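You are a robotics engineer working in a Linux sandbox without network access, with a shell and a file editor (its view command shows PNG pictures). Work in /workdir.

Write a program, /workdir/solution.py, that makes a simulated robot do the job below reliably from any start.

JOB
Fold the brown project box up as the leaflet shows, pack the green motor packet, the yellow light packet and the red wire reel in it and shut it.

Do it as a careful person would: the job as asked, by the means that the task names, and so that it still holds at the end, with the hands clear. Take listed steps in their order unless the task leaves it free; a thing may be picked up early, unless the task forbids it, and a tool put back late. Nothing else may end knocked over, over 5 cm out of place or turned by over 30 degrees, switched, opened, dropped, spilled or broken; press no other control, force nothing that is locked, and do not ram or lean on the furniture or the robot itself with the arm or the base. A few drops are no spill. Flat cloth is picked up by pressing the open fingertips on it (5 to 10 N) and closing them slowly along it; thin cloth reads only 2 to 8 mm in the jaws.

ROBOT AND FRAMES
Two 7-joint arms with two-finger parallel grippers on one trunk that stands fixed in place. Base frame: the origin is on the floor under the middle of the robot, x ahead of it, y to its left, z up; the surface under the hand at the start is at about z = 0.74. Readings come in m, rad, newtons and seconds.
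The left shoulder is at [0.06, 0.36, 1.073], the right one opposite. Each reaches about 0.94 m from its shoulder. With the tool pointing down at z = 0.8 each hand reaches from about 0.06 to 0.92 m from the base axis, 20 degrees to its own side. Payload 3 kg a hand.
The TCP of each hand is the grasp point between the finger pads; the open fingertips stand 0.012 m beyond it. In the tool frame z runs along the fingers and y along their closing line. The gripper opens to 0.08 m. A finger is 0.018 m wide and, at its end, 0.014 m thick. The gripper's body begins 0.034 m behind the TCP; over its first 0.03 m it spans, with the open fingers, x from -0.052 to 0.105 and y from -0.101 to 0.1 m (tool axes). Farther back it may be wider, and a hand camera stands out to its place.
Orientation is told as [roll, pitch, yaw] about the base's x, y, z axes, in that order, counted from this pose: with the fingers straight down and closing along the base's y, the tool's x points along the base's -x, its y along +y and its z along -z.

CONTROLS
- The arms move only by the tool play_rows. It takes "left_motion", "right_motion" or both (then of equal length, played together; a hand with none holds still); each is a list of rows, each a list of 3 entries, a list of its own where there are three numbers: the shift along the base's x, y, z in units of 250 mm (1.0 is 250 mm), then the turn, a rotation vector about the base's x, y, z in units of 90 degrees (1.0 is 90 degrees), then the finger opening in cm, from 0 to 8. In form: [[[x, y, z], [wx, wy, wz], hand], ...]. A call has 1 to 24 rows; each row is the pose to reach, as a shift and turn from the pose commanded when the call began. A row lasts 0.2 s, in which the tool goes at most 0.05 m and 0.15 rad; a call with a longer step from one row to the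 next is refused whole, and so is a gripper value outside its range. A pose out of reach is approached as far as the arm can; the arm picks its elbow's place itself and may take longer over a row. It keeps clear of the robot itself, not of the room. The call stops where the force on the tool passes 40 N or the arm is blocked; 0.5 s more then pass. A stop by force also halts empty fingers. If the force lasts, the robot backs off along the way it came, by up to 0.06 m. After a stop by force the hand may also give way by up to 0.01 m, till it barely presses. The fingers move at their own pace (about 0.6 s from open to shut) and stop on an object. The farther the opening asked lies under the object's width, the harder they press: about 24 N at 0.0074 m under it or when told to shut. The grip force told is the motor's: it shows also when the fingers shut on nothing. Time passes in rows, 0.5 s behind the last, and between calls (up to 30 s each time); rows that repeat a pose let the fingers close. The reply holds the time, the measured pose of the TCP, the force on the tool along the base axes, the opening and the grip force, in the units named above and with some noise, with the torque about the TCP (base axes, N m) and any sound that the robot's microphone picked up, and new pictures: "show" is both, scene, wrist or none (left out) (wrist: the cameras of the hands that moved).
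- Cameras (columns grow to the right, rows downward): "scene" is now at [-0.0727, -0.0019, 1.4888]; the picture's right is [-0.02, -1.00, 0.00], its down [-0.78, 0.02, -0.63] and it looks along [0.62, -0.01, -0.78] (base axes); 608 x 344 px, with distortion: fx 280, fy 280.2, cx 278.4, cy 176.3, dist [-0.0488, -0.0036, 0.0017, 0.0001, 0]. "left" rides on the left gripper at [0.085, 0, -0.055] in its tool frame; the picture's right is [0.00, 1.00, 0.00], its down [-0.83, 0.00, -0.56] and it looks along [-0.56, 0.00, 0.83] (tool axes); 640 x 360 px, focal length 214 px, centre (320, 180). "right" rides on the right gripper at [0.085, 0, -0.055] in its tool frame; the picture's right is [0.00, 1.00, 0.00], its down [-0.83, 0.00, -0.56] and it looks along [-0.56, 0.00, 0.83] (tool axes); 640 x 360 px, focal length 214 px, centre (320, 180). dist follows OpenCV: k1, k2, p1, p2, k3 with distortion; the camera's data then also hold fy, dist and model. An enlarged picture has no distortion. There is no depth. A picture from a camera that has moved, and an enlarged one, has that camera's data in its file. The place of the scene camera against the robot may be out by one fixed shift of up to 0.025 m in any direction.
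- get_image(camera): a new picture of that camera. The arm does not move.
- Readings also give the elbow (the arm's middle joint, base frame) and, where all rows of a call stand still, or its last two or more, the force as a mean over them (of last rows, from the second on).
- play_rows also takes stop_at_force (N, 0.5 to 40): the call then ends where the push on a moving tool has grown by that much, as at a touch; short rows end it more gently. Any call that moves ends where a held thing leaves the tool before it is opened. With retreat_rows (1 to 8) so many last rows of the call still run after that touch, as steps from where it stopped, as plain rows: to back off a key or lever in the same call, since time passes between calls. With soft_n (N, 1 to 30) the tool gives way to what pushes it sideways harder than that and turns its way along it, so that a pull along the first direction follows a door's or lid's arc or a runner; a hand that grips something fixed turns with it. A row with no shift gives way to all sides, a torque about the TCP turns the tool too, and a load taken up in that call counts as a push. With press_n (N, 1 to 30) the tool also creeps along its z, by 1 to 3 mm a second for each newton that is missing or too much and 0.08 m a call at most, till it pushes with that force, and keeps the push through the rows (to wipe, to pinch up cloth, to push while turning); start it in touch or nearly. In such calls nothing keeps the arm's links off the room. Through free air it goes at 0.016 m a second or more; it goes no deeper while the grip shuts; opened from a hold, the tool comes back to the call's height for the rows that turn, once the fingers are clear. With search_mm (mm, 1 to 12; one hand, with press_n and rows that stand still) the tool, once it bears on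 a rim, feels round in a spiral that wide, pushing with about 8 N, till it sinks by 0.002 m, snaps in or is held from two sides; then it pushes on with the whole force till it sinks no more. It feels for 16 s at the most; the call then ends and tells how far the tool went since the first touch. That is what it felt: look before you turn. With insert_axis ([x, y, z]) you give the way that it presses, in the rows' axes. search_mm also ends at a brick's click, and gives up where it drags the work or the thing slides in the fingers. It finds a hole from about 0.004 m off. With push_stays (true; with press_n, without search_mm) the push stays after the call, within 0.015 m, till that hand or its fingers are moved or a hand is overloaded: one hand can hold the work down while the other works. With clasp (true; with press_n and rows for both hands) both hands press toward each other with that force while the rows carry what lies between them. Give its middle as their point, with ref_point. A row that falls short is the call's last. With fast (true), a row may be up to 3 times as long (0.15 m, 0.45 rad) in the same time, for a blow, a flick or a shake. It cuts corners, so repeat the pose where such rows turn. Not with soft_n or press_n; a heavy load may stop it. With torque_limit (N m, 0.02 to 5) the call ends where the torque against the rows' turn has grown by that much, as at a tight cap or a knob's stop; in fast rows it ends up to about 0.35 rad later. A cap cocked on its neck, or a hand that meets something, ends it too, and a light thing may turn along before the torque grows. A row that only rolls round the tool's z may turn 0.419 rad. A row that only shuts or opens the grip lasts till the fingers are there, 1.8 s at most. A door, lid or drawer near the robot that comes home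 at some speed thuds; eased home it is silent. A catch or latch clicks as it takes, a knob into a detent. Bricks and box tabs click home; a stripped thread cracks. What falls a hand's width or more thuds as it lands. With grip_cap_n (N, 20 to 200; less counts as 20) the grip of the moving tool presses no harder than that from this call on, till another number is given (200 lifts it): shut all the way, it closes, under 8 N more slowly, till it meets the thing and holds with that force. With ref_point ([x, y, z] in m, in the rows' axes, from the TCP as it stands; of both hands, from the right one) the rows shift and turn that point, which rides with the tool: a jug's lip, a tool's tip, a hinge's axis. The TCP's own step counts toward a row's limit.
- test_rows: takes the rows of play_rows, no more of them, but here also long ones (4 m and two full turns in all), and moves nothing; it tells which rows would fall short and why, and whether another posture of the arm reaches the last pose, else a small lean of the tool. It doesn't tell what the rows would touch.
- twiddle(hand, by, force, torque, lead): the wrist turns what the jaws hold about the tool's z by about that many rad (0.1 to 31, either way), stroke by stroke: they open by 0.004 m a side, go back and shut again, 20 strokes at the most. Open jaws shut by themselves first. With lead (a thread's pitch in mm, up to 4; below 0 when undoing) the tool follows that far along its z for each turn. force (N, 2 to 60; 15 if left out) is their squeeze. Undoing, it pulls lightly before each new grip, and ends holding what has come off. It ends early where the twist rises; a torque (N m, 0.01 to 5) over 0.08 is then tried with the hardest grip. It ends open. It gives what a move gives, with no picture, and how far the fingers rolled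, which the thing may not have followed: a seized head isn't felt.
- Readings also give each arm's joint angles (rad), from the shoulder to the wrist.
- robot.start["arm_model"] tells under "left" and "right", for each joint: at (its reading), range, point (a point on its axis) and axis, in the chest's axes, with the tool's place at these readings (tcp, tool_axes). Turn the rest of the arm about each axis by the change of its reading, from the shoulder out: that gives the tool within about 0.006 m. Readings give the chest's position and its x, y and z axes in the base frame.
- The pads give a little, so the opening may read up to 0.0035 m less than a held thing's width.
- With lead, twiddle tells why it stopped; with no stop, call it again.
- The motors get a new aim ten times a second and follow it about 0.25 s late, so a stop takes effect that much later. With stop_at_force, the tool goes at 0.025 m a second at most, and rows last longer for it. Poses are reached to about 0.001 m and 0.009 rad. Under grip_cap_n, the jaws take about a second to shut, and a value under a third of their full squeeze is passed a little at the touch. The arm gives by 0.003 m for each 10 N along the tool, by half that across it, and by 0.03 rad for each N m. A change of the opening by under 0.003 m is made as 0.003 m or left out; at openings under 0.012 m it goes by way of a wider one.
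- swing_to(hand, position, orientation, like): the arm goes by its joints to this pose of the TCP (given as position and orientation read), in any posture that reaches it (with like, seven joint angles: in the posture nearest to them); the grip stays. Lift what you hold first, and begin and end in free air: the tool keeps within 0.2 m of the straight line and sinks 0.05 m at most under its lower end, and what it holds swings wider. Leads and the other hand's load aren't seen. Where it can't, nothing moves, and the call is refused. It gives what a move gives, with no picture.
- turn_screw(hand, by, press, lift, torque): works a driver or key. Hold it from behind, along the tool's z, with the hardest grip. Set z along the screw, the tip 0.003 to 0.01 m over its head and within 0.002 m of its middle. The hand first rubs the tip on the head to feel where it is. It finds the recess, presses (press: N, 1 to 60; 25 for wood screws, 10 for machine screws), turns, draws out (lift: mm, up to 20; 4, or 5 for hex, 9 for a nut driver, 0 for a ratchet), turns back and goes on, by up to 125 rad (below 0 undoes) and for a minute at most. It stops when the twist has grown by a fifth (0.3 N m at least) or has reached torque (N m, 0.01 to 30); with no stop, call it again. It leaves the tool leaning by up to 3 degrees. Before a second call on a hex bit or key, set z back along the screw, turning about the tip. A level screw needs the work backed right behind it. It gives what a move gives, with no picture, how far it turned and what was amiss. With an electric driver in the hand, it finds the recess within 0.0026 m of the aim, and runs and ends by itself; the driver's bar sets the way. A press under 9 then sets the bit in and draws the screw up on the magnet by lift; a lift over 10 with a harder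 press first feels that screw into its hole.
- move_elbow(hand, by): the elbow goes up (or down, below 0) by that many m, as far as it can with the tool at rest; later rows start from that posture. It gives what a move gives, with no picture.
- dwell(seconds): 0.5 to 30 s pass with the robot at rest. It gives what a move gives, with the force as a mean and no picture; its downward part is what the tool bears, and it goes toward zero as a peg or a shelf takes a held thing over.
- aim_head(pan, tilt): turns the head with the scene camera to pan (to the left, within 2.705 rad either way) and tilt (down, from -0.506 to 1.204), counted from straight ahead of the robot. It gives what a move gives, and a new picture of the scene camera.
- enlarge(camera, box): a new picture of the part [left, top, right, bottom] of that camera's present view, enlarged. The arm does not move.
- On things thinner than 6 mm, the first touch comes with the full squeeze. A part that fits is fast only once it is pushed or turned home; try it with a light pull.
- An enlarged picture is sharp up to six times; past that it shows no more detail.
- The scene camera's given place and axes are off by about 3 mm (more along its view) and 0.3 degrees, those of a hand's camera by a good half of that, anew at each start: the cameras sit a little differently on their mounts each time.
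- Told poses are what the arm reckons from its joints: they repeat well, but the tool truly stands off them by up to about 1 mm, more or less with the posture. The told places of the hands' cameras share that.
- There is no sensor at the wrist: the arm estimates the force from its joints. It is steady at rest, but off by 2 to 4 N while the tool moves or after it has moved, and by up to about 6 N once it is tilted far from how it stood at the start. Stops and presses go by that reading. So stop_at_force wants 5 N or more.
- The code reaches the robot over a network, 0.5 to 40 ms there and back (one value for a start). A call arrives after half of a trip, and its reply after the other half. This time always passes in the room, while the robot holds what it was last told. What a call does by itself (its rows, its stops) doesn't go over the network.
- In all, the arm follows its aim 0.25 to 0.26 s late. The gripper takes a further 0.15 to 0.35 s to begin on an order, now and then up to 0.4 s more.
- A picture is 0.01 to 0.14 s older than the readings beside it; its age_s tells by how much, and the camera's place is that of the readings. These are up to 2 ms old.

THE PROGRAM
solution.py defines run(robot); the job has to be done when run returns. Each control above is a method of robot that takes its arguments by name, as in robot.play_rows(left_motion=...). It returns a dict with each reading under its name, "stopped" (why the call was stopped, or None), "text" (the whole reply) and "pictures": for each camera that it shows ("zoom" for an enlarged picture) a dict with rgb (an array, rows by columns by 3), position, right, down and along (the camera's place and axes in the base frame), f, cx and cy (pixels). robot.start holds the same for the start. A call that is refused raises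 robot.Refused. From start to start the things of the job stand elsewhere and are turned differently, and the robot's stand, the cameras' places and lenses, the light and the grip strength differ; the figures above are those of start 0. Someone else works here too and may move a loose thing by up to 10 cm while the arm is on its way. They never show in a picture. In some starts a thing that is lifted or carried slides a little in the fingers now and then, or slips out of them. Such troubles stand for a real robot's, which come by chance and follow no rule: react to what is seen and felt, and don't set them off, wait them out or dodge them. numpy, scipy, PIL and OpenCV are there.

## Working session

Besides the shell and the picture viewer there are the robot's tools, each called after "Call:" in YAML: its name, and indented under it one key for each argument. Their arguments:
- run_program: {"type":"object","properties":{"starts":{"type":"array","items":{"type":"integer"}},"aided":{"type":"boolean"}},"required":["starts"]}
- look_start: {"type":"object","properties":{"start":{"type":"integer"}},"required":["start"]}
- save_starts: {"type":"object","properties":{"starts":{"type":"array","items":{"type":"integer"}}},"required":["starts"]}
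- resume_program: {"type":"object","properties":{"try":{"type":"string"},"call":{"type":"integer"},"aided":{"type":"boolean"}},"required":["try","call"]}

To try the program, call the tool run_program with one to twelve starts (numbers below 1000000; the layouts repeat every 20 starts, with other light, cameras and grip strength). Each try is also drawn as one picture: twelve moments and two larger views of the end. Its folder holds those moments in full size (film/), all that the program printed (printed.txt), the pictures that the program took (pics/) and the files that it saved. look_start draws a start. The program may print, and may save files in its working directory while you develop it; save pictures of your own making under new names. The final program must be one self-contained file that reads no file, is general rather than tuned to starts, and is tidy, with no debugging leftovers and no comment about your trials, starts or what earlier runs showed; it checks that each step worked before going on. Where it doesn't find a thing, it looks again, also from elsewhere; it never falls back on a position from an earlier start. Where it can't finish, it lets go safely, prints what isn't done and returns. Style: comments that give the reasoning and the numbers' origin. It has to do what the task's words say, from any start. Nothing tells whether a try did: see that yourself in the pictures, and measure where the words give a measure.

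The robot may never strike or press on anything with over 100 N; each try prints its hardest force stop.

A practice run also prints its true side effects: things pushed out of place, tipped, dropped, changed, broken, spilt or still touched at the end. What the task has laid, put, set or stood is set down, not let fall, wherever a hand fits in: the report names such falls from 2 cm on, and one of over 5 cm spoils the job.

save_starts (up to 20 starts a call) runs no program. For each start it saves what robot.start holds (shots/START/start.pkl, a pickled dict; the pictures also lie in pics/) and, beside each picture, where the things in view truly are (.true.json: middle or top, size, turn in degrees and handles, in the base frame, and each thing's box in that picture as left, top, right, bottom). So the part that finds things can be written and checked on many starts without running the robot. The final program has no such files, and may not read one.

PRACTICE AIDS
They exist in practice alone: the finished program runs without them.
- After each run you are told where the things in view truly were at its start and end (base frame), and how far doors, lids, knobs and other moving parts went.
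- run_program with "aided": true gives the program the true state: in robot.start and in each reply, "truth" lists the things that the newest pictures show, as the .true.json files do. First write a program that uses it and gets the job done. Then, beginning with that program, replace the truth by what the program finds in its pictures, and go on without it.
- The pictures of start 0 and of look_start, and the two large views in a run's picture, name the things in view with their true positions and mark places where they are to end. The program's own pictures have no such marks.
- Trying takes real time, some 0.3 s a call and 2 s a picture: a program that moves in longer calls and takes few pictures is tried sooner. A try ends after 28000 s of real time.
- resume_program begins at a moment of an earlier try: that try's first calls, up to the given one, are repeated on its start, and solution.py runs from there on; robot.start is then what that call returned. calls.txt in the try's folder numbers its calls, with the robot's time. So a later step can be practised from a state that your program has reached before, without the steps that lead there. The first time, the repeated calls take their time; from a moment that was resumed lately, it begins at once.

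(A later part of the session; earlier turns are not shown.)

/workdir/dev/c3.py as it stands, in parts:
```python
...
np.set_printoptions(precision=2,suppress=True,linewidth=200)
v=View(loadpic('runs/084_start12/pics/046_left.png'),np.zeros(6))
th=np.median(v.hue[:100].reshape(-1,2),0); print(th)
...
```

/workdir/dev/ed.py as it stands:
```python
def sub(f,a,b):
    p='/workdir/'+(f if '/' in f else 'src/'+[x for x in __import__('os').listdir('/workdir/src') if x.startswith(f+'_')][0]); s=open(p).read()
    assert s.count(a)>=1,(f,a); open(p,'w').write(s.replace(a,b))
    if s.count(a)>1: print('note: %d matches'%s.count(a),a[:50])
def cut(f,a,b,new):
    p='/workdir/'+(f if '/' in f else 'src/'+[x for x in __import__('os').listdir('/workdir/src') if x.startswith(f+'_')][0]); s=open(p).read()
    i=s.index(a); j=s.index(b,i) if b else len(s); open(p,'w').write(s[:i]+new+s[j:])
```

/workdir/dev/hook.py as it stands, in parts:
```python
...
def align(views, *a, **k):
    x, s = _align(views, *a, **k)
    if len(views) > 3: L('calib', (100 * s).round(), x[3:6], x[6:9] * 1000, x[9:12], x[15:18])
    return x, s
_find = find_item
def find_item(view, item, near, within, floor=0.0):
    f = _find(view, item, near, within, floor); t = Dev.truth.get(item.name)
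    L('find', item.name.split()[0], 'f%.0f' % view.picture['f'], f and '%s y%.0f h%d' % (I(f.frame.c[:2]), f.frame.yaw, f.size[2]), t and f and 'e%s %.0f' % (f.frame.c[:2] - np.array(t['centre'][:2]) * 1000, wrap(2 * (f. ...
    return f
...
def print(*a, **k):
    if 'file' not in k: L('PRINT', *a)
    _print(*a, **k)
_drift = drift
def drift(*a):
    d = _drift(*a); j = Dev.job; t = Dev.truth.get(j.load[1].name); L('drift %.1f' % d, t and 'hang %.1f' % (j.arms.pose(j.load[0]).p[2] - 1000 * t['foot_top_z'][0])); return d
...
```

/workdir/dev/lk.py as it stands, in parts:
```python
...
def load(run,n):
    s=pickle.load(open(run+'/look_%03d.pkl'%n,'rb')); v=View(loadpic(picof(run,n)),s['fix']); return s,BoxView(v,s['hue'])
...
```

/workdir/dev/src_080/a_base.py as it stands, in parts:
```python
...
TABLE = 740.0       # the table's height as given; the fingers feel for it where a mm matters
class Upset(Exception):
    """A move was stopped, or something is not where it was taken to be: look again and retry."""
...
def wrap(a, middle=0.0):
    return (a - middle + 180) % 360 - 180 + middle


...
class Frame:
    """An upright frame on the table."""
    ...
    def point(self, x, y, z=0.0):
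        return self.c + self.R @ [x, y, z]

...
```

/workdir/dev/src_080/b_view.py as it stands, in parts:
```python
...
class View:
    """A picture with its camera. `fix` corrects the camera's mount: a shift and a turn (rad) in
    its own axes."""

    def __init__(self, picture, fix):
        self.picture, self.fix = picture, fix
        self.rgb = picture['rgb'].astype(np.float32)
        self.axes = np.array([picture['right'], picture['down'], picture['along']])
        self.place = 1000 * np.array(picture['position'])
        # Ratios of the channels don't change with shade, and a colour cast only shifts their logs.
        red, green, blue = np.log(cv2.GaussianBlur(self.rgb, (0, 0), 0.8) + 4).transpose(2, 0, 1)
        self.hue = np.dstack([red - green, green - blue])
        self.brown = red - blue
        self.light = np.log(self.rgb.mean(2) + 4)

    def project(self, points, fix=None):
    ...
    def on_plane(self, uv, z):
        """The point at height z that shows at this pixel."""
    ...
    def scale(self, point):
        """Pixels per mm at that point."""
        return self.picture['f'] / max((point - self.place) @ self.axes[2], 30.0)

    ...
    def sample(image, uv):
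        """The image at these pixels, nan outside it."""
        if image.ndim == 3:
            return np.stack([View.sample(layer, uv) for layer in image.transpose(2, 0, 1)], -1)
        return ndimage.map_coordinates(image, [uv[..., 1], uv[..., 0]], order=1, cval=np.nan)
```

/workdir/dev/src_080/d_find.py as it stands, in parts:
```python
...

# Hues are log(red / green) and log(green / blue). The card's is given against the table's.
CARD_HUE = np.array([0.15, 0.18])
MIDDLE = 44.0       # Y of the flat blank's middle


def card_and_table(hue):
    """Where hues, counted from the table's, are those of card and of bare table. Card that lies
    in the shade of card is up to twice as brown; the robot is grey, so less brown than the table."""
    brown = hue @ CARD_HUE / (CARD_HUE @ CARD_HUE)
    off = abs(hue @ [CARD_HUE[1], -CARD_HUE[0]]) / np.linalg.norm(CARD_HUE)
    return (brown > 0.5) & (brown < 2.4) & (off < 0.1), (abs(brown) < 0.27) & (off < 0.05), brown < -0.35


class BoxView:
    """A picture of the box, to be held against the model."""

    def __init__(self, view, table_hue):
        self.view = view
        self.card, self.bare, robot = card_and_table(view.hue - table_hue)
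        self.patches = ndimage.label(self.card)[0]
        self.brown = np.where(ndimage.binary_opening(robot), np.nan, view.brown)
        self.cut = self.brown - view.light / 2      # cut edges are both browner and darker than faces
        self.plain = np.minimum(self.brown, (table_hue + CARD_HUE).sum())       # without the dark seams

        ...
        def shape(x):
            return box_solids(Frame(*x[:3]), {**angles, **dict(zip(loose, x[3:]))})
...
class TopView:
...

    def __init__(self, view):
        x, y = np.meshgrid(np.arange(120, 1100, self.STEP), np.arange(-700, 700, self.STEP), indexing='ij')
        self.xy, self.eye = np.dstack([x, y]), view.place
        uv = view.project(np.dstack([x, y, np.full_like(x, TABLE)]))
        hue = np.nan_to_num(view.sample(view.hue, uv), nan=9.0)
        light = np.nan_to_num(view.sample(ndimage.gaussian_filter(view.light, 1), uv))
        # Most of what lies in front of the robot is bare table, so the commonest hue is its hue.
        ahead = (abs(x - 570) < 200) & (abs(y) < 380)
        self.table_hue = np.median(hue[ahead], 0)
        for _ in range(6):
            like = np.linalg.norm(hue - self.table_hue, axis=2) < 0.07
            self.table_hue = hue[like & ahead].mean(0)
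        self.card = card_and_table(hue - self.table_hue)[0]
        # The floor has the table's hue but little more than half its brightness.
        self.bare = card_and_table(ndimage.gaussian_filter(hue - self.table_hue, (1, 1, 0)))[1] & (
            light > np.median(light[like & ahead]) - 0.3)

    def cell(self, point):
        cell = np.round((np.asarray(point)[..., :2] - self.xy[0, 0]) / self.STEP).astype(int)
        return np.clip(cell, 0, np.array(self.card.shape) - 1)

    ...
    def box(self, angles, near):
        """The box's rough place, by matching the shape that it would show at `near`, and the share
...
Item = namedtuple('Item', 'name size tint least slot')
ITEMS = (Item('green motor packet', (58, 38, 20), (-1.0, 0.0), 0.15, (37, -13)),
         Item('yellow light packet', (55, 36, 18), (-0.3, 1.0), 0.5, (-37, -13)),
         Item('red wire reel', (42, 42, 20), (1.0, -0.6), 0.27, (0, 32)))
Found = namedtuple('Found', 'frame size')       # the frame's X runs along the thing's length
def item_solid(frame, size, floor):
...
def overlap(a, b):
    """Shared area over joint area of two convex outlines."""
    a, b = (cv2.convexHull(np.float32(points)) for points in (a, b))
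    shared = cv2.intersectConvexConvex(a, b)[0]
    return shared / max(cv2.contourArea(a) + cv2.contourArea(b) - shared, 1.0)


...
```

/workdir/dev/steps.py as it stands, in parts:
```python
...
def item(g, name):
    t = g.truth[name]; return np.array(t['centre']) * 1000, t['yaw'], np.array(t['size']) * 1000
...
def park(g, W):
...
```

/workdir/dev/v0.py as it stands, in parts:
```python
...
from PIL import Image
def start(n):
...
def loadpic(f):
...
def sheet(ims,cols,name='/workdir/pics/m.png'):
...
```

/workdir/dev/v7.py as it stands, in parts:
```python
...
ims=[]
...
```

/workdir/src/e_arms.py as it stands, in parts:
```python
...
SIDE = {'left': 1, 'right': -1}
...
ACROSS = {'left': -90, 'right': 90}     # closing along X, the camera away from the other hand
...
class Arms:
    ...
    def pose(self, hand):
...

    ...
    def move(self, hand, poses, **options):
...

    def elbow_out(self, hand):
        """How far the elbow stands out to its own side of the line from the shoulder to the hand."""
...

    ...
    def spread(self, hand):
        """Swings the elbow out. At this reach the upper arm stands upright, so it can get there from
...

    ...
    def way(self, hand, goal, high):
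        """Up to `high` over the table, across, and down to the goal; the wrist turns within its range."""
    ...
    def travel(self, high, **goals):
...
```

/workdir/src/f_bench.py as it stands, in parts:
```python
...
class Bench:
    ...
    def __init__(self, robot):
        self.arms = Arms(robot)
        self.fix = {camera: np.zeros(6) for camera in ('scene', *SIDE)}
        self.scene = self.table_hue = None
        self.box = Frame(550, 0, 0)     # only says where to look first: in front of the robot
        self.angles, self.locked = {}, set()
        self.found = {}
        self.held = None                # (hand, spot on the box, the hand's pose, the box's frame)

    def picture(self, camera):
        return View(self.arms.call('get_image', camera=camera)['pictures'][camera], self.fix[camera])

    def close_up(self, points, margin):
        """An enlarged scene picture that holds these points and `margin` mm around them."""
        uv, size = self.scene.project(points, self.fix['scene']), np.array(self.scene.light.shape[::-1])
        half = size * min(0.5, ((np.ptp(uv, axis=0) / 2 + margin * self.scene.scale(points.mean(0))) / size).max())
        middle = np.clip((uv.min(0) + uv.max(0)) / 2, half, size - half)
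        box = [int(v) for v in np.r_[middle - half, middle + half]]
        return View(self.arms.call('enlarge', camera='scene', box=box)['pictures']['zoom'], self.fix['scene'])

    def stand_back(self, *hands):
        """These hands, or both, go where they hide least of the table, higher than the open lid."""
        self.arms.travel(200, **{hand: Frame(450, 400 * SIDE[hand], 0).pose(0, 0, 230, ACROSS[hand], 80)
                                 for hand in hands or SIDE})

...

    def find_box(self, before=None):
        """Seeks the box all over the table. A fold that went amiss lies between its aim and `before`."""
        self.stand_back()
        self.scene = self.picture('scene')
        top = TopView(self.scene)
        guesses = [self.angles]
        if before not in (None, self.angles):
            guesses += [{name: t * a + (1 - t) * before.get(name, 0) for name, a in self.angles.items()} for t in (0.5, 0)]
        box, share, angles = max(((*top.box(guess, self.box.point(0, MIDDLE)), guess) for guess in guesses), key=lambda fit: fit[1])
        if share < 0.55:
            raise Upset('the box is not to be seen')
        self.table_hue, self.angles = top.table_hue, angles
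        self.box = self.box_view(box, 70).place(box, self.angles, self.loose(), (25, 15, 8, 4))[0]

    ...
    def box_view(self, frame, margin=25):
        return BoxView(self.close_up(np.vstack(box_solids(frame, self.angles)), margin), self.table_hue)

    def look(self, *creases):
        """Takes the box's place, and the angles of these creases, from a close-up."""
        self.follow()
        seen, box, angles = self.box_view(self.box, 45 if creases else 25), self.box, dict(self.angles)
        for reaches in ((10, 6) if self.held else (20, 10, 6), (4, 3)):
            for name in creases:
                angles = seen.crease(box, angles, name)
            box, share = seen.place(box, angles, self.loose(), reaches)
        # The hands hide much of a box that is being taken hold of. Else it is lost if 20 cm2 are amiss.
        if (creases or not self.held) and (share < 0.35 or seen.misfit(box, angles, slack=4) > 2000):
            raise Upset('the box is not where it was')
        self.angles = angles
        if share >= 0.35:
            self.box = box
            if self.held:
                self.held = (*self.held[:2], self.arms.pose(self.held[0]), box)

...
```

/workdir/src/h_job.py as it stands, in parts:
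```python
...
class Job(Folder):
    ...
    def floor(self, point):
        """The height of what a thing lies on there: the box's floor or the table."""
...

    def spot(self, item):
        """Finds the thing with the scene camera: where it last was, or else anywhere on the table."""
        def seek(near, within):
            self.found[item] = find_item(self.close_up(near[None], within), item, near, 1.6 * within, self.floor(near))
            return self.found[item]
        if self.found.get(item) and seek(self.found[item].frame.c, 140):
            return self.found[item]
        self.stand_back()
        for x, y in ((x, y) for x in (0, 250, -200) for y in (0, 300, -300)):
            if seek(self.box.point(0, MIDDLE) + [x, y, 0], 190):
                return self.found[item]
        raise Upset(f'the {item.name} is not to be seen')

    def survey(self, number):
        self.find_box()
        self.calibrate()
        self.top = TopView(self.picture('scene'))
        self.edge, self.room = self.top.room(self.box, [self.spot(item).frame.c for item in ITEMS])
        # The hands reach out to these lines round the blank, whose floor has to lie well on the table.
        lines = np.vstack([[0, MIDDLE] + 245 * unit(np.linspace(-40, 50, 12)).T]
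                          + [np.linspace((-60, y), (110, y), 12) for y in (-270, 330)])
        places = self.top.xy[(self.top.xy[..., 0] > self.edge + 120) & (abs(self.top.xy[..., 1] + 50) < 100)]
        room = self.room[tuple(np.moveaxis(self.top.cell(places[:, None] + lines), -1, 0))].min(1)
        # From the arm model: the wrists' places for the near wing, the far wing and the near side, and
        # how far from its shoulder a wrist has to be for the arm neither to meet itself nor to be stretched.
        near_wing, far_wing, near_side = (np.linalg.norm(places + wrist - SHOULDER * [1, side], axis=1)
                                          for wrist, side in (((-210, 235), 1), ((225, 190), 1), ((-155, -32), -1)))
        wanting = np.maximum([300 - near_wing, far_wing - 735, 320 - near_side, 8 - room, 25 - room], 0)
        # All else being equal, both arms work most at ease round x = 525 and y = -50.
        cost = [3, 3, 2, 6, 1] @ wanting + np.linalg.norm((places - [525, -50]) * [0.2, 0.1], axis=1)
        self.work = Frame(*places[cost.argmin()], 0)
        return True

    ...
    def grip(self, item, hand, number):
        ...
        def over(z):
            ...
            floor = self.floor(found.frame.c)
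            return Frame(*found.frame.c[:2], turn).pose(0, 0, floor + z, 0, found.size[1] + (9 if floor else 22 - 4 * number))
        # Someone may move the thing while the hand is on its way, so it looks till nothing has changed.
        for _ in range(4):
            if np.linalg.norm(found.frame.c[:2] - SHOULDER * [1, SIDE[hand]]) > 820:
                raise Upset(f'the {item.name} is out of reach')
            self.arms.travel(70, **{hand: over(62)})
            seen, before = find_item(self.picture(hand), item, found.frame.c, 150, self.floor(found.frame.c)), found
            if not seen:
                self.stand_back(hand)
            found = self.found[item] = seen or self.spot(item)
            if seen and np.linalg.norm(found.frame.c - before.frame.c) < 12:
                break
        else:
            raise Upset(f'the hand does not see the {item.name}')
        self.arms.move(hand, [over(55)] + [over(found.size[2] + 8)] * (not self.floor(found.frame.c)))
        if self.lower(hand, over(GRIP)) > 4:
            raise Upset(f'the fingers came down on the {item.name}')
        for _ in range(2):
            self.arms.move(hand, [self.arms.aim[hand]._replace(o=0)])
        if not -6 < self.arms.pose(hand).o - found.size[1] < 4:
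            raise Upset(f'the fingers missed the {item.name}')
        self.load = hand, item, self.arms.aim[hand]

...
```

View /workdir/pics/m.png

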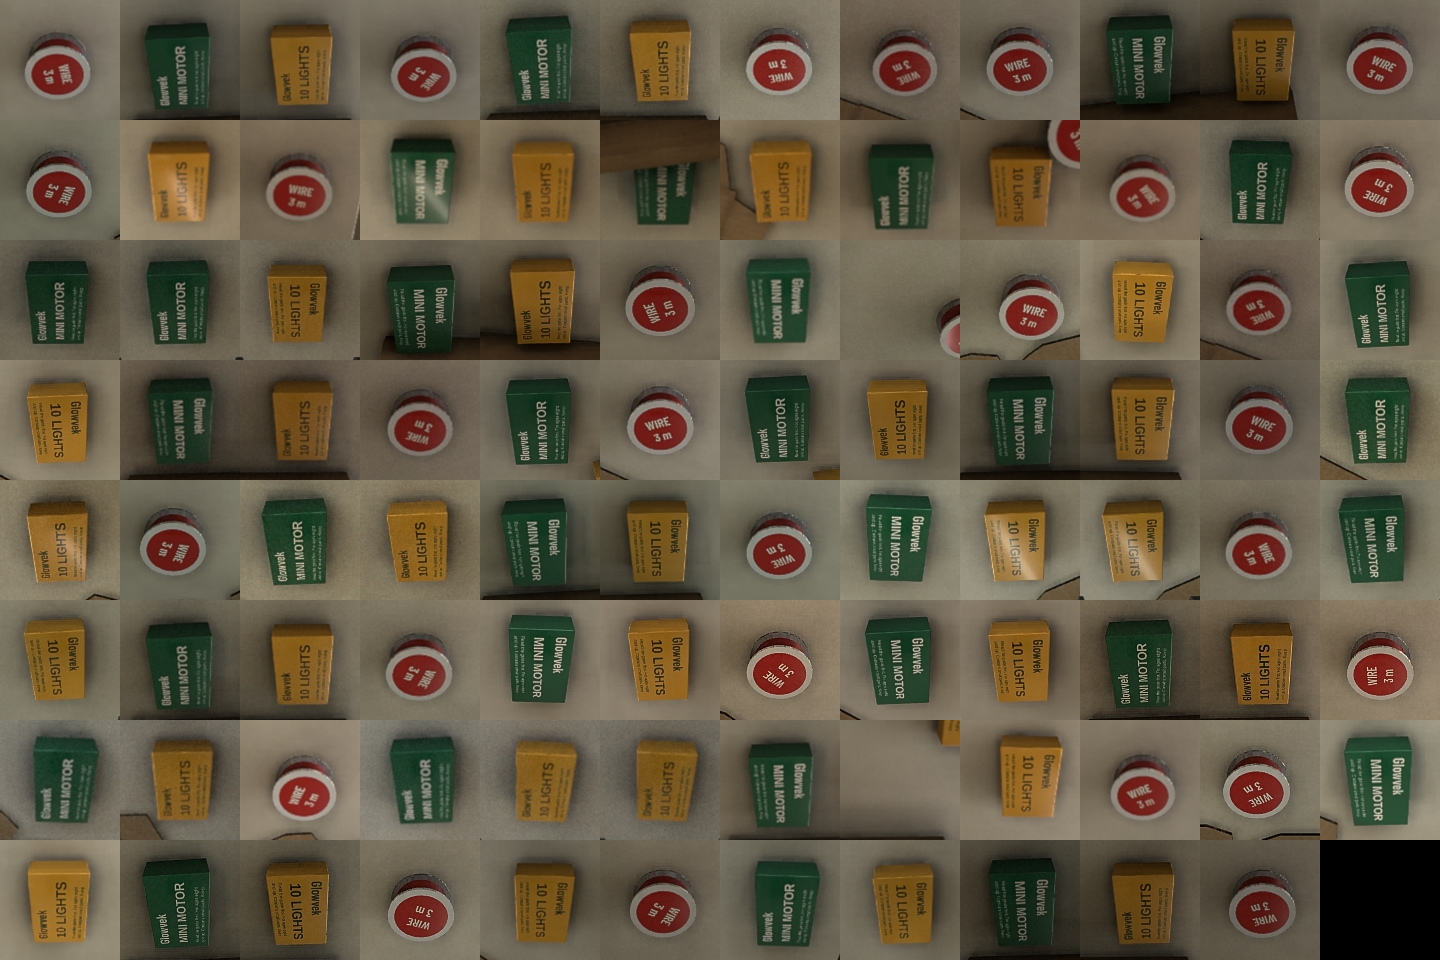

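```bash
cd /workdir; rm -rf dev/src_084; cp -r src dev/src_084; cat dev/ed.py; cat > /tmp/e.py <<'E'
exec(open('/workdir/dev/ed.py').read())
sub('b','''    """A picture with its camera. `fix` corrects the camera's mount: a shift and a turn (rad) in
    its own axes."""

    def __init__(self, picture, fix):
        self.picture, self.fix = picture, fix
        self.rgb = picture['rgb'].astype(np.float32)
''','''    """A picture with its camera. `fix` corrects the camera's mount: a shift and a turn (rad) in
    its own axes. Hues are log(red / green) and log(green / blue), less the table's, `white`."""

    def __init__(self, picture, fix, white):
        self.picture, self.fix = picture, fix
        rgb = picture['rgb'].astype(np.float32)
''')
sub('b','''cv2.GaussianBlur(self.rgb, (0, 0), 0.8) + 4).transpose(2, 0, 1)
        self.hue = np.dstack([red - green, green - blue])
        self.brown = red - blue
        self.light = np.log(self.rgb.mean(2) + 4)
''','''cv2.GaussianBlur(rgb, (0, 0), 0.8) + 4).transpose(2, 0, 1)
        self.hue = np.dstack([red - green, green - blue]) - np.float32(white)
        self.brown = self.hue.sum(2)
        self.light = np.log(rgb.mean(2) + 4)
''')
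sub('d','''# Hues are log(red / green) and log(green / blue). The card's is given against the table's.
CARD_HUE = np.array([0.15, 0.18])
MIDDLE = 44.0       # Y of the flat blank's middle

''','''CARD_HUE = np.array([0.15, 0.18])
MIDDLE = 44.0       # Y of the flat blank's middle


def table_look(view):
    """The table's hue and brightness. Most of what lies in front of the robot is bare table, so
    the commonest hue there is its hue."""
    x, y = np.meshgrid(np.arange(370, 770, 4.0), np.arange(-380, 380, 4.0))
    seen = view.sample(np.dstack([view.hue, view.light]), view.project(np.dstack([x, y, np.full_like(x, TABLE)])))
    seen = seen[~np.isnan(seen[..., 0])]
    look = np.median(seen, 0)
    for _ in range(6):
        look = np.median(seen[np.linalg.norm((seen - look)[:, :2], axis=1) < 0.07], 0)
    return look[:2], look[2]

''')
sub('d','''"""Where hues, counted from the table's, are those of card and of bare table. Card that lies
    in the shade of card is up to twice as brown; the robot is grey, so less brown than the table."""''','''"""Where hues are those of card, of bare table and of the robot. Card that lies in the shade
    of card is up to twice as brown; the robot is grey, so less brown than the table."""''')
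sub('d','def __init__(self, view, table_hue):','def __init__(self, view):')
sub('d','card_and_table(view.hue - table_hue)','card_and_table(view.hue)')
sub('d','np.minimum(self.brown, (table_hue + CARD_HUE).sum())       # without','np.minimum(self.brown, CARD_HUE.sum())     # without')
cut('d','        # Most of what lies in front of the robot is bare table, so the commonest','    def cell(self','''        self.card = card_and_table(hue)[0]
        # The floor has the table's hue but little more than half its brightness.
        self.bare = card_and_table(ndimage.gaussian_filter(hue, (1, 1, 0)))[1] & (light > table_look(view)[1] - 0.3)

''')
sub('d','(-1.0, 0.0), 0.15,','(-1.0, 0.0), 0.22,'); sub('d','(-0.3, 1.0), 0.5,','(-0.3, 1.0), 0.36,'); sub('d','(1.0, -0.6), 0.27,','(1.0, -0.6), 0.3,')
cut('d','def find_item(','def drift(','''def patches(view, item, gap):
    """The outlines of the patches that have the thing's colour; `gap` pixels of lettering are bridged."""
    tints = {other: view.hue @ np.float32(other.tint) / other.least for other in ITEMS}
    tint = tints[item]
    # Near black, hues are mere grain; and blue would pass for green.
    likely = (tint == np.max(list(tints.values()), 0)) & (view.light > 2.6) & (view.hue[..., 1] > -0.29)
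    # Glare may wash out much of a glossy packet, so half the tint is tried too, if a quarter of the patch has it in full.
    for mask in (likely & (tint > 1), likely & (tint > 0.5)):
        parts, _ = ndimage.label(ndimage.binary_dilation(ndimage.binary_opening(mask), iterations=gap))
        for k, window in enumerate(ndimage.find_objects(parts), 1):
            own = mask[window] & (parts[window] == k)
            pixels = np.argwhere(own)[:, ::-1] + [window[1].start, window[0].start]
            cut_off = pixels.min() < 2 or (pixels + 2 >= mask.shape[::-1]).any()
            if len(pixels) >= 15 and not cut_off and np.mean(tint[window][own] > 1) > 0.25:
                yield cv2.convexHull(np.float32(pixels))[:, 0]


def find_item(view, item, near, within, floor=0.0):
    """The thing of that colour and shape that lies within this distance of `near`, or None."""
    length, width, height = item.size
    lying = [item.size] if length == width else [item.size, (length, height, width)]
    best = (0.6, None)
    for hull in patches(view, item, max(1, round(3 * view.scale(near)))):
        for size in lying:
            place = view.on_plane((hull.min(0) + hull.max(0)) / 2, TABLE + floor + size[2] / 2)
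            if np.linalg.norm((place - near)[:2]) > within:
                continue
            for yaw in range(0, 180, 10):
                frame = Frame(*place[:2], yaw)
                # A packet is taken to stand on its side only where that fits clearly better.
                score = overlap(hull, view.project(item_solid(frame, size, floor))) - 0.08 * (size != item.size)
                if score > best[0]:
                    best = (score, Found(frame, size))
    if best[1] is None:
        return None
    frame, size = best[1]
    x, _ = align([(view, view.hue @ np.float32(item.tint), lambda x: view.fix)], lambda x: [item_solid(Frame(*x), size, floor)],
                 [*frame.c[:2], frame.yaw], (3, 3, 8), (4, 3, 2), 0.2)
    return Found(Frame(*x), size)


''')
sub('f','''        self.scene = self.table_hue = None
''','''        self.white = {camera: np.zeros(2) for camera in self.fix}
        self.scene = None
''')
sub('f',"['pictures'][camera], self.fix[camera])","['pictures'][camera], self.fix[camera], self.white[camera])")
sub('f',"['pictures']['zoom'], self.fix['scene'])","['pictures']['zoom'], self.fix['scene'], self.white['scene'])")
sub('f','''        self.scene = self.picture('scene')
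''','''        for camera, white in self.white.items():
            white += table_look(self.picture(camera))[0]
        self.scene = self.picture('scene')
''')
sub('f','self.table_hue, self.angles = top.table_hue, angles','self.angles = angles')
sub('f','margin), self.table_hue)','margin))')
cut('f','    def stand_back(','    def find_box(','''    def park(self, places, high, elbow):
        """Takes these hands to their places, with the elbows at least that far out."""
        self.arms.travel(high, **places)
        for hand, place in places.items():
            if not elbow < self.arms.elbow_out(hand) < 260:
                self.arms.spread(hand)
                self.arms.travel(100, **{hand: place})

    def stand_back(self, *hands):
        """These hands, or both, go where they hide least of the table, higher than the open lid.
        An elbow that has strayed inward would hide it too."""
        self.park({hand: Frame(450, 400 * SIDE[hand], 0).pose(0, 0, 230, ACROSS[hand], 80) for hand in hands or SIDE}, 200, -60)

    def step_aside(self, *hands, high=70):
        """These hands go to their own sides of the box, out of the camera's and each other's way.
        The elbows have to stay out, or the wrists would meet over the box."""
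        x, y, _ = self.box.point(0, MIDDLE)
        self.park({hand: Frame(max(x - 20, 430), y, 0).pose(0, 290 * SIDE[hand], 100, ACROSS[hand], 80) for hand in hands}, high, 90)

''')
cut('h','    def spot(','    def survey(','''    def sightings(self, item):
        """(picture, where to seek in it, how far): where the thing last was, then all over the table,
        and at last through the hands' cameras, which see round what may hide it."""
        if item in self.found:
            near = self.found[item].frame.c
            yield self.close_up(near[None], 140), near, 220
        self.stand_back()
        middle = self.box.point(0, MIDDLE)
        for near in (middle + [x, y, 0] for x in (0, 250, -200) for y in (0, 300, -300)):
            yield self.close_up(near[None], 190), near, 300
        for x, y in ((450, 400), (520, 300), (520, 170)):
            self.arms.travel(230, **{hand: Frame(x, y * side, 0).pose(0, 0, 230, ACROSS[hand], 80) for hand, side in SIDE.items()})
            views = [self.picture(hand) for hand in SIDE]
            self.stand_back()
            yield from ((view, middle, 450) for view in views)

    def spot(self, item):
        for view, near, within in self.sightings(item):
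            found = find_item(view, item, near, within, self.floor(near))
            if found:
                self.found[item] = found
                return found
        raise Upset(f'the {item.name} is not to be seen')

''')
sub('h','''            if not seen:
                self.stand_back(hand)
            found = self.found[item] = seen or self.spot(item)
            if seen and np.linalg.norm(found.frame.c - before.frame.c) < 12:
                break
        else:
            raise Upset(f'the hand does not see the {item.name}')
        self.arms.move(hand, [over(55)] + [over(found.size[2] + 8)] * (not self.floor(found.frame.c)))
''','''            if not seen:
                self.stand_back(hand)
            found = self.found[item] = seen or self.spot(item)
            if np.linalg.norm(found.frame.c - before.frame.c) < 12:
                break
        else:
            raise Upset(f'the {item.name} does not lie still')
        self.arms.travel(55, **{hand: over(55 if self.floor(found.frame.c) else found.size[2] + 8)})
''')
E
python3 /tmp/e.py; grep -n "table_hue" src/* dev/hook.py; grep -n "elbow\|e[0-9]" runs/084_start8/log.txt | head -3 | cut -c1-200
```

```text
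def sub(f,a,b):
    p='/workdir/'+(f if '/' in f else 'src/'+[x for x in __import__('os').listdir('/workdir/src') if x.startswith(f+'_')][0]); s=open(p).read()
    assert s.count(a)>=1,(f,a); open(p,'w').write(s.replace(a,b))
    if s.count(a)>1: print('note: %d matches'%s.count(a),a[:50])
def cut(f,a,b,new):
    p='/workdir/'+(f if '/' in f else 'src/'+[x for x in __import__('os').listdir('/workdir/src') if x.startswith(f+'_')][0]); s=open(p).read()
    i=s.index(a); j=s.index(b,i) if b else len(s); open(p,'w').write(s[:i]+new+s[j:])
dev/hook.py:59:    self.follow(); before = dict(box=(*self.box.c[:2], self.box.yaw), angles=dict(self.angles), loose=self.loose(), creases=creases, fix=self.fix['scene'], hue=self.table_hue, held=bool(self.held))
dev/hook.py:90:    return dict(n=Dev.n, t=Dev.t, fix=j.fix, hue=j.table_hue, box=fr(j.box), angles=j.angles, locked=j.locked, work=fr(j.work), edge=j.edge, room=None if j.room is None else np.clip(j.room, -100, 100).astype('i1'),
dev/hook.py:94:    Dev.n = s['n']; Dev.truth = s['truth']; j.fix = s['fix']; j.table_hue = s['hue']; j.box = Frame(*s['box']); j.angles = s['angles']; j.locked = s['locked']; j.work = Frame(*s['work']); j.edge = s['edge']; j.room = s['room'].astype(float)
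1:#0 t0 == find the blank and the things l[14,-3,7,131,0,51,21] e122,334,1393 r[4,3,0,123,0,54,4] e161,-354,1384
2:#1 t4     l 453,155,230 o80 F1,1,0 r -346,156,230 o80 F1,0,1  l[11,-21,-17,154,-8,46,-90] e28,391,1397 r[5,-20,-11,154,-5,45,-92] e29,-378,1398
3:#5 t8     l 98,50,220 o80 F1,2,0 r -122,51,220 o80 F0,1,0  l[29,13,3,117,-1,50,-57] e190,282,1362 r[17,4,4,130,-1,47,-69] e157,-325,1383
```

```bash
cd /workdir; sed -i 's/hue=self.table_hue/hue=self.white/; s/hue=j.table_hue/hue=j.white/; s/j.table_hue = s\[.hue.\]/j.white = s["hue"] if isinstance(s["hue"], dict) else {c: np.array(s["hue"], float) for c in j.fix}/; s/99, .u1.)), j.fix\[.scene.\])/99, "u1")), j.fix["scene"], np.zeros(2))/' dev/hook.py; grep -n "white\|View(" dev/hook.py | cut -c1-220
cat > dev/c4.py <<'E'
exec(open('/workdir/dev/v0.py').read())
OLD={}; exec(''.join(open(f).read() for f in sorted(glob.glob('/workdir/dev/src_084/?_*.py'))),OLD)
exec(''.join(open(f).read() for f in sorted(glob.glob('/workdir/src/?_*.py'))))
import os,sys,time
np.set_printoptions(precision=2,suppress=True,linewidth=200)
Z=np.zeros(6); n=0; bad=[]; dd=[]
for run in sorted(glob.glob('runs/08[04]_*')+glob.glob('runs/07[67]_*')):
    white={}
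    for cam in ('left','right'):
        f=sorted(glob.glob(run+'/pics/0[01]?_%s.png'%cam))[1]; white[cam]=table_look(View(loadpic(f),Z,[0,0]))[0]
    for f in sorted(glob.glob(run+'/pics/*_left.png')+glob.glob(run+'/pics/*_right.png')):
        p=loadpic(f); cam=f[:-4].split('_')[-1]
        if abs(p['position'][2]-.74-.129)>.004: continue
        v=View(p,Z,white[cam]); o=OLD['View'](p,Z); near=v.on_plane(np.array([320,185.]),750)
        got=False
        for k,it in enumerate(ITEMS):
            a=OLD['find_item'](o,OLD['ITEMS'][k],near,150); b=find_item(v,it,near,150); n+=1
            got|=bool(b)
            if a and b:
                d=np.linalg.norm(a.frame.c-b.frame.c); y=abs(wrap(2*(a.frame.yaw-b.frame.yaw))/2)*(k<2); dd.append((d,y))
                if d>1 or y>2 or a.size!=b.size: print(f,it.name,'d%.1f y%.1f'%(d,y),a.size,b.size,'off%.0f'%np.linalg.norm((b.frame.c-near)[:2]))
            elif a or b:
                print(f,it.name,'old' if a else 'new',(a or b).frame.c[:2],'y%.0f'%(a or b).frame.yaw,(a or b).size,'off%.0f'%np.linalg.norm(((a or b).frame.c-near)[:2]))
        if not got: print(f,'NOTHING')
print(n,len(dd),np.percentile(dd,[50,90,99],0))
E
time python3 dev/c4.py 2>&1 | sed 's/runs\///; s/\/pics//' | awk '{k=substr($1,1,11) $2 $5 $6 $7; if (c[substr($1,1,11) $2 $5]++<3) print}'
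```

```text
59:    self.follow(); before = dict(box=(*self.box.c[:2], self.box.yaw), angles=dict(self.angles), loose=self.loose(), creases=creases, fix=self.fix['scene'], hue=self.white, held=bool(self.held))
90:    return dict(n=Dev.n, t=Dev.t, fix=j.fix, hue=j.white, box=fr(j.box), angles=j.angles, locked=j.locked, work=fr(j.work), edge=j.edge, room=None if j.room is None else np.clip(j.room, -100, 100).astype('i1'),
94:    Dev.n = s['n']; Dev.truth = s['truth']; j.fix = s['fix']; j.white = s["hue"] if isinstance(s["hue"], dict) else {c: np.array(s["hue"], float) for c in j.fix}; j.box = Frame(*s['box']); j.angles = s['angles']; j.lo
97:    j.scene = View(dict(s['scene'], rgb=np.full((344, 608, 3), 99, "u1")), j.fix["scene"], np.zeros(2)); j.top = TopView(j.scene)
076_start1/313_right.png yellow light packet d0.4 y2.6 (55, 36, 18) (55, 36, 18) off92
076_start15/406_right.png red wire reel d2.4 y0.0 (42, 42, 20) (42, 42, 20) off3
076_start2/321_right.png yellow light packet d0.3 y2.3 (55, 36, 18) (55, 36, 18) off95
077_start3/308_right.png yellow light packet d0.7 y2.8 (55, 36, 18) (55, 36, 18) off92
077_start4/047_right.png red wire reel d1.1 y0.0 (42, 42, 20) (42, 42, 20) off3
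080_start10/276_left.png yellow light packet d0.2 y6.0 (55, 36, 18) (55, 36, 18) off2
080_start19/048_right.png red wire reel d1.6 y0.0 (42, 42, 20) (42, 42, 20) off8
080_start4/046_right.png red wire reel d2.7 y0.0 (42, 42, 20) (42, 42, 20) off3
080_start4/358_right.png red wire reel d3.4 y0.0 (42, 42, 20) (42, 42, 20) off3
084_start11/047_right.png red wire reel d3.2 y0.0 (42, 42, 20) (42, 42, 20) off1
084_start11/314_right.png green motor packet new [ 532.07 -202.54] y91 (58, 38, 20) off2
084_start11/314_right.png yellow light packet d91.1 y0.1 (55, 36, 18) (55, 36, 18) off91
084_start11/319_right.png green motor packet new [ 531.7 -202. ] y90 (58, 38, 20) off2
084_start11/319_right.png yellow light packet d91.3 y0.4 (55, 36, 18) (55, 36, 18) off91
084_start11/323_right.png green motor packet new [ 532.69 -202.03] y90 (58, 38, 20) off3
084_start11/323_right.png yellow light packet d91.2 y0.3 (55, 36, 18) (55, 36, 18) off91
084_start11/327_right.png yellow light packet d91.1 y0.5 (55, 36, 18) (55, 36, 18) off91
084_start11/342_right.png yellow light packet d91.4 y0.1 (55, 36, 18) (55, 36, 18) off91
084_start11/346_right.png yellow light packet d91.1 y0.1 (55, 36, 18) (55, 36, 18) off92
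084_start11/350_right.png yellow light packet d91.3 y0.0 (55, 36, 18) (55, 36, 18) off92
084_start11/354_right.png yellow light packet d90.8 y0.5 (55, 36, 18) (55, 36, 18) off91
084_start11/376_right.png yellow light packet d91.0 y0.4 (55, 36, 18) (55, 36, 18) off91
084_start11/384_right.png yellow light packet d90.1 y4.2 (55, 36, 18) (55, 36, 18) off90
084_start11/388_right.png yellow light packet d90.9 y1.3 (55, 36, 18) (55, 36, 18) off91
084_start11/404_right.png yellow light packet d91.0 y0.2 (55, 36, 18) (55, 36, 18) off91
084_start11/408_right.png yellow light packet d91.0 y0.3 (55, 36, 18) (55, 36, 18) off90
084_start11/412_right.png yellow light packet d91.3 y0.6 (55, 36, 18) (55, 36, 18) off92
084_start11/416_right.png yellow light packet d91.4 y0.3 (55, 36, 18) (55, 36, 18) off92
084_start11/431_right.png yellow light packet d91.2 y0.1 (55, 36, 18) (55, 36, 18) off91
084_start11/435_right.png yellow light packet d91.2 y0.1 (55, 36, 18) (55, 36, 18) off91
084_start12/046_left.png yellow light packet new [587.09 305.2 ] y66 (55, 36, 18) off2
084_start12/051_left.png yellow light packet new [587.05 305.24] y66 (55, 36, 18) off2
084_start12/056_left.png yellow light packet new [587.37 305.37] y66 (55, 36, 18) off2
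084_start14/060_right.png red wire reel d1.4 y0.0 (42, 42, 20) (42, 42, 20) off5
084_start14/208_left.png yellow light packet d1.2 y2.7 (55, 36, 18) (55, 36, 18) off143
588 213 [[ 0.01  0.  ]
 [ 3.1   0.35]
 [91.32  2.79]]
real	0m28.373s
user	0m27.617s
sys	0m0.420s
```

```bash
cd /workdir; cat > /tmp/e.py <<'E'
exec(open('/workdir/dev/ed.py').read())
sub('d','''"""The outlines of the patches that have the thing's colour; `gap` pixels of lettering are bridged."""''','''"""(outline, handicap) of each patch in the thing's colour; `gap` pixels of lettering are bridged."""''')
sub('d','''    # Glare may wash out much of a glossy packet, so half the tint is tried too, if a quarter of the patch has it in full.
    for mask in (likely & (tint > 1), likely & (tint > 0.5)):
''','''    # Glare may wash out much of a glossy packet, so a patch may also grow into half the tint.
    for mask, handicap in ((likely & (tint > 1), 0), (likely & (tint > 0.5), 0.12)):
''')
sub('d','yield cv2.convexHull(np.float32(pixels))[:, 0]','yield cv2.convexHull(np.float32(pixels))[:, 0], handicap')
sub('d','for hull in patches(','for hull, handicap in patches(')
sub('d',"- 0.08 * (size != item.size)","- handicap - 0.08 * (size != item.size)")
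E
python3 /tmp/e.py; python3 dev/c4.py 2>&1 | sed 's/runs\///; s/\/pics//' | awk '{if (c[substr($1,1,11) $2]++<2) print}'
cat > dev/c5.py <<'E'
# scene + hand finders on all saved starts, with and without a made-up cast
exec(open('/workdir/dev/v0.py').read())
exec(''.join(open(f).read() for f in sorted(glob.glob('/workdir/src/?_*.py'))))
import os
np.set_printoptions(precision=2,suppress=True,linewidth=200)
Z=np.zeros(6); tot=miss=0
for n in sorted(map(int,os.listdir('/workdir/shots'))):
    s,T=start(n)
    for cam in ('left','right'):
        p=s['pictures'][cam]; w=table_look(View(p,Z,[0,0]))[0]; v=View(p,Z,w)
        t={x['name']:x for x in json.load(open('/workdir/shots/%d/pics/000_%s.true.json'%(n,cam)))['things']}
        mid=np.array(T['brown project box']['centre'])*1e3
        for it in ITEMS:
            f=find_item(v,it,mid,450); b=t.get(it.name,{}).get('box'); vis=b and min(b[:2])>3 and b[2]<636 and b[3]<235
            e=f and it.name in T and np.linalg.norm(f.frame.c[:2]-np.array(T[it.name]['centre'][:2])*1e3)
            tot+=bool(vis)
            if vis and not f: print(n,cam,it.name,'MISSED',b,w)
            if f and e>6: print(n,cam,it.name,'WRONG %.0f'%e,f.frame.c[:2],f.size,b)
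print(tot)
E
python3 dev/c5.py
```

```text
080_start10/229_left.png yellow light packet old [526.58 210.41] y137 (55, 36, 18) off117
080_start10/276_left.png yellow light packet d0.2 y6.0 (55, 36, 18) (55, 36, 18) off2
084_start11/047_right.png red wire reel d3.2 y0.0 (42, 42, 20) (42, 42, 20) off1
084_start11/314_right.png green motor packet new [ 532.07 -202.54] y91 (58, 38, 20) off2
084_start11/314_right.png yellow light packet d90.4 y3.6 (55, 36, 18) (55, 36, 18) off91
084_start11/319_right.png green motor packet new [ 531.65 -202.  ] y90 (58, 38, 20) off2
084_start11/319_right.png yellow light packet d91.3 y0.4 (55, 36, 18) (55, 36, 18) off91
084_start12/046_left.png yellow light packet new [587.09 305.2 ] y66 (55, 36, 18) off2
084_start12/051_left.png yellow light packet new [587.05 305.24] y66 (55, 36, 18) off2
084_start12/337_left.png green motor packet d3.5 y0.3 (58, 38, 20) (58, 38, 20) off7
084_start14/208_left.png yellow light packet d1.2 y2.7 (55, 36, 18) (55, 36, 18) off143
588 212 [[ 0.    0.  ]
 [ 3.    0.27]
 [91.36  5.67]]
3 right green motor packet WRONG 6 [603.57 204.48] (58, 38, 20) [548, 146, 607, 186]
3 right red wire reel WRONG 6 [ 443.25 -292.37] (42, 42, 20) [256, 35, 292, 75]
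14 right red wire reel WRONG 6 [ 566.51 -320.11] (42, 42, 20) [352, 95, 384, 129]
16 right red wire reel WRONG 7 [ 432.65 -300.69] (42, 42, 20) [256, 19, 289, 57]
18 right red wire reel WRONG 8 [ 598.43 -353.42] (42, 42, 20) [340, 108, 365, 135]
19 right yellow light packet WRONG 6 [566.4  351.09] (55, 36, 18) [529, 145, 586, 172]
1000 right green motor packet WRONG 7 [624.26 242.49] (58, 38, 20) [532, 167, 573, 200]
1000 right yellow light packet WRONG 7 [432.28 176.82] (55, 36, 18) [565, 49, 613, 101]
1003 right red wire reel WRONG 9 [ 448.41 -293.66] (42, 42, 20) [265, 46, 295, 79]
1004 left green motor packet WRONG 6 [730.59 320.  ] (58, 38, 20) [300, 214, 330, 238]
1011 right red wire reel WRONG 6 [ 382.99 -192.94] (42, 42, 20) [194, 1, 240, 49]
1014 right yellow light packet WRONG 6 [780.08 117.68] (55, 36, 18) [463, 233, 498, 253]
1016 right red wire reel WRONG 7 [ 436.75 -299.96] (42, 42, 20) [232, 43, 271, 83]
1018 left red wire reel WRONG 7 [ 591.33 -357.86] (42, 42, 20) [69, 156, 107, 183]
1020 right red wire reel WRONG 9 [ 591.2  -239.67] (42, 42, 20) [321, 108, 350, 141]
1022 right yellow light packet WRONG 7 [557.38 137.7 ] (55, 36, 18) [553, 84, 592, 128]
1022 right red wire reel WRONG 8 [ 574.39 -367.79] (42, 42, 20) [254, 99, 282, 128]
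1024 left red wire reel WRONG 7 [ 578.12 -125.34] (42, 42, 20) [12, 98, 60, 128]
1031 right green motor packet WRONG 7 [375.84 321.82] (58, 38, 20) [529, 55, 586, 99]
1031 right yellow light packet WRONG 8 [495.39 270.33] (55, 36, 18) [473, 131, 509, 162]
1032 right red wire reel WRONG 8 [ 467.16 -104.91] (42, 42, 20) [281, 112, 305, 138]
1035 left red wire reel WRONG 8 [ 362.96 -171.74] (42, 42, 20) [0, 35, 49, 68]
1038 left red wire reel WRONG 9 [ 590.06 -360.45] (42, 42, 20) [14, 107, 59, 135]
169
```

```bash
cd /workdir; cat > dev/c6.py <<'E'
exec(open('/workdir/dev/v0.py').read())
OLD={}; exec(''.join(open(f).read() for f in sorted(glob.glob('/workdir/dev/src_084/?_*.py'))),OLD)
exec(''.join(open(f).read() for f in sorted(glob.glob('/workdir/src/?_*.py'))))
Z=np.zeros(6); ims=[]
for f,k in (('084_start12/pics/337_left',0),('080_start10/pics/276_left',1),('084_start11/pics/047_right',2),('084_start12/pics/046_left',1)):
    f='runs/'+f+'.png'; p=loadpic(f); cam=f[:-4].split('_')[-1]
    w=table_look(View(loadpic(sorted(glob.glob(f[:f.index('pics')]+'pics/0[01]?_%s.png'%cam))[1]),Z,[0,0]))[0]
    v=View(p,Z,w); near=v.on_plane(np.array([320,185.]),750); it=ITEMS[k]
    im=cv2.resize(p['rgb'][120:240,260:380],None,fx=4,fy=4,interpolation=cv2.INTER_CUBIC)
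    for r,c in ((OLD['find_item'](OLD['View'](p,Z),OLD['ITEMS'][k],near,150),(255,0,255)),(find_item(v,it,near,150),(0,255,255))):
        if r: cv2.polylines(im,[cv2.convexHull(np.int32((v.project(item_solid(Frame(*r.frame.c[:2],r.frame.yaw),r.size,0))+.5-[260,120])*4))],True,c,1)
    ims.append(im); ims.append(cv2.resize(np.clip(v.hue[120:240,260:380]@np.float32(it.tint)/it.least*100,0,255),None,fx=4,fy=4))
sheet(ims,4)
E
python3 dev/c6.py
```

```text
(no output)
```

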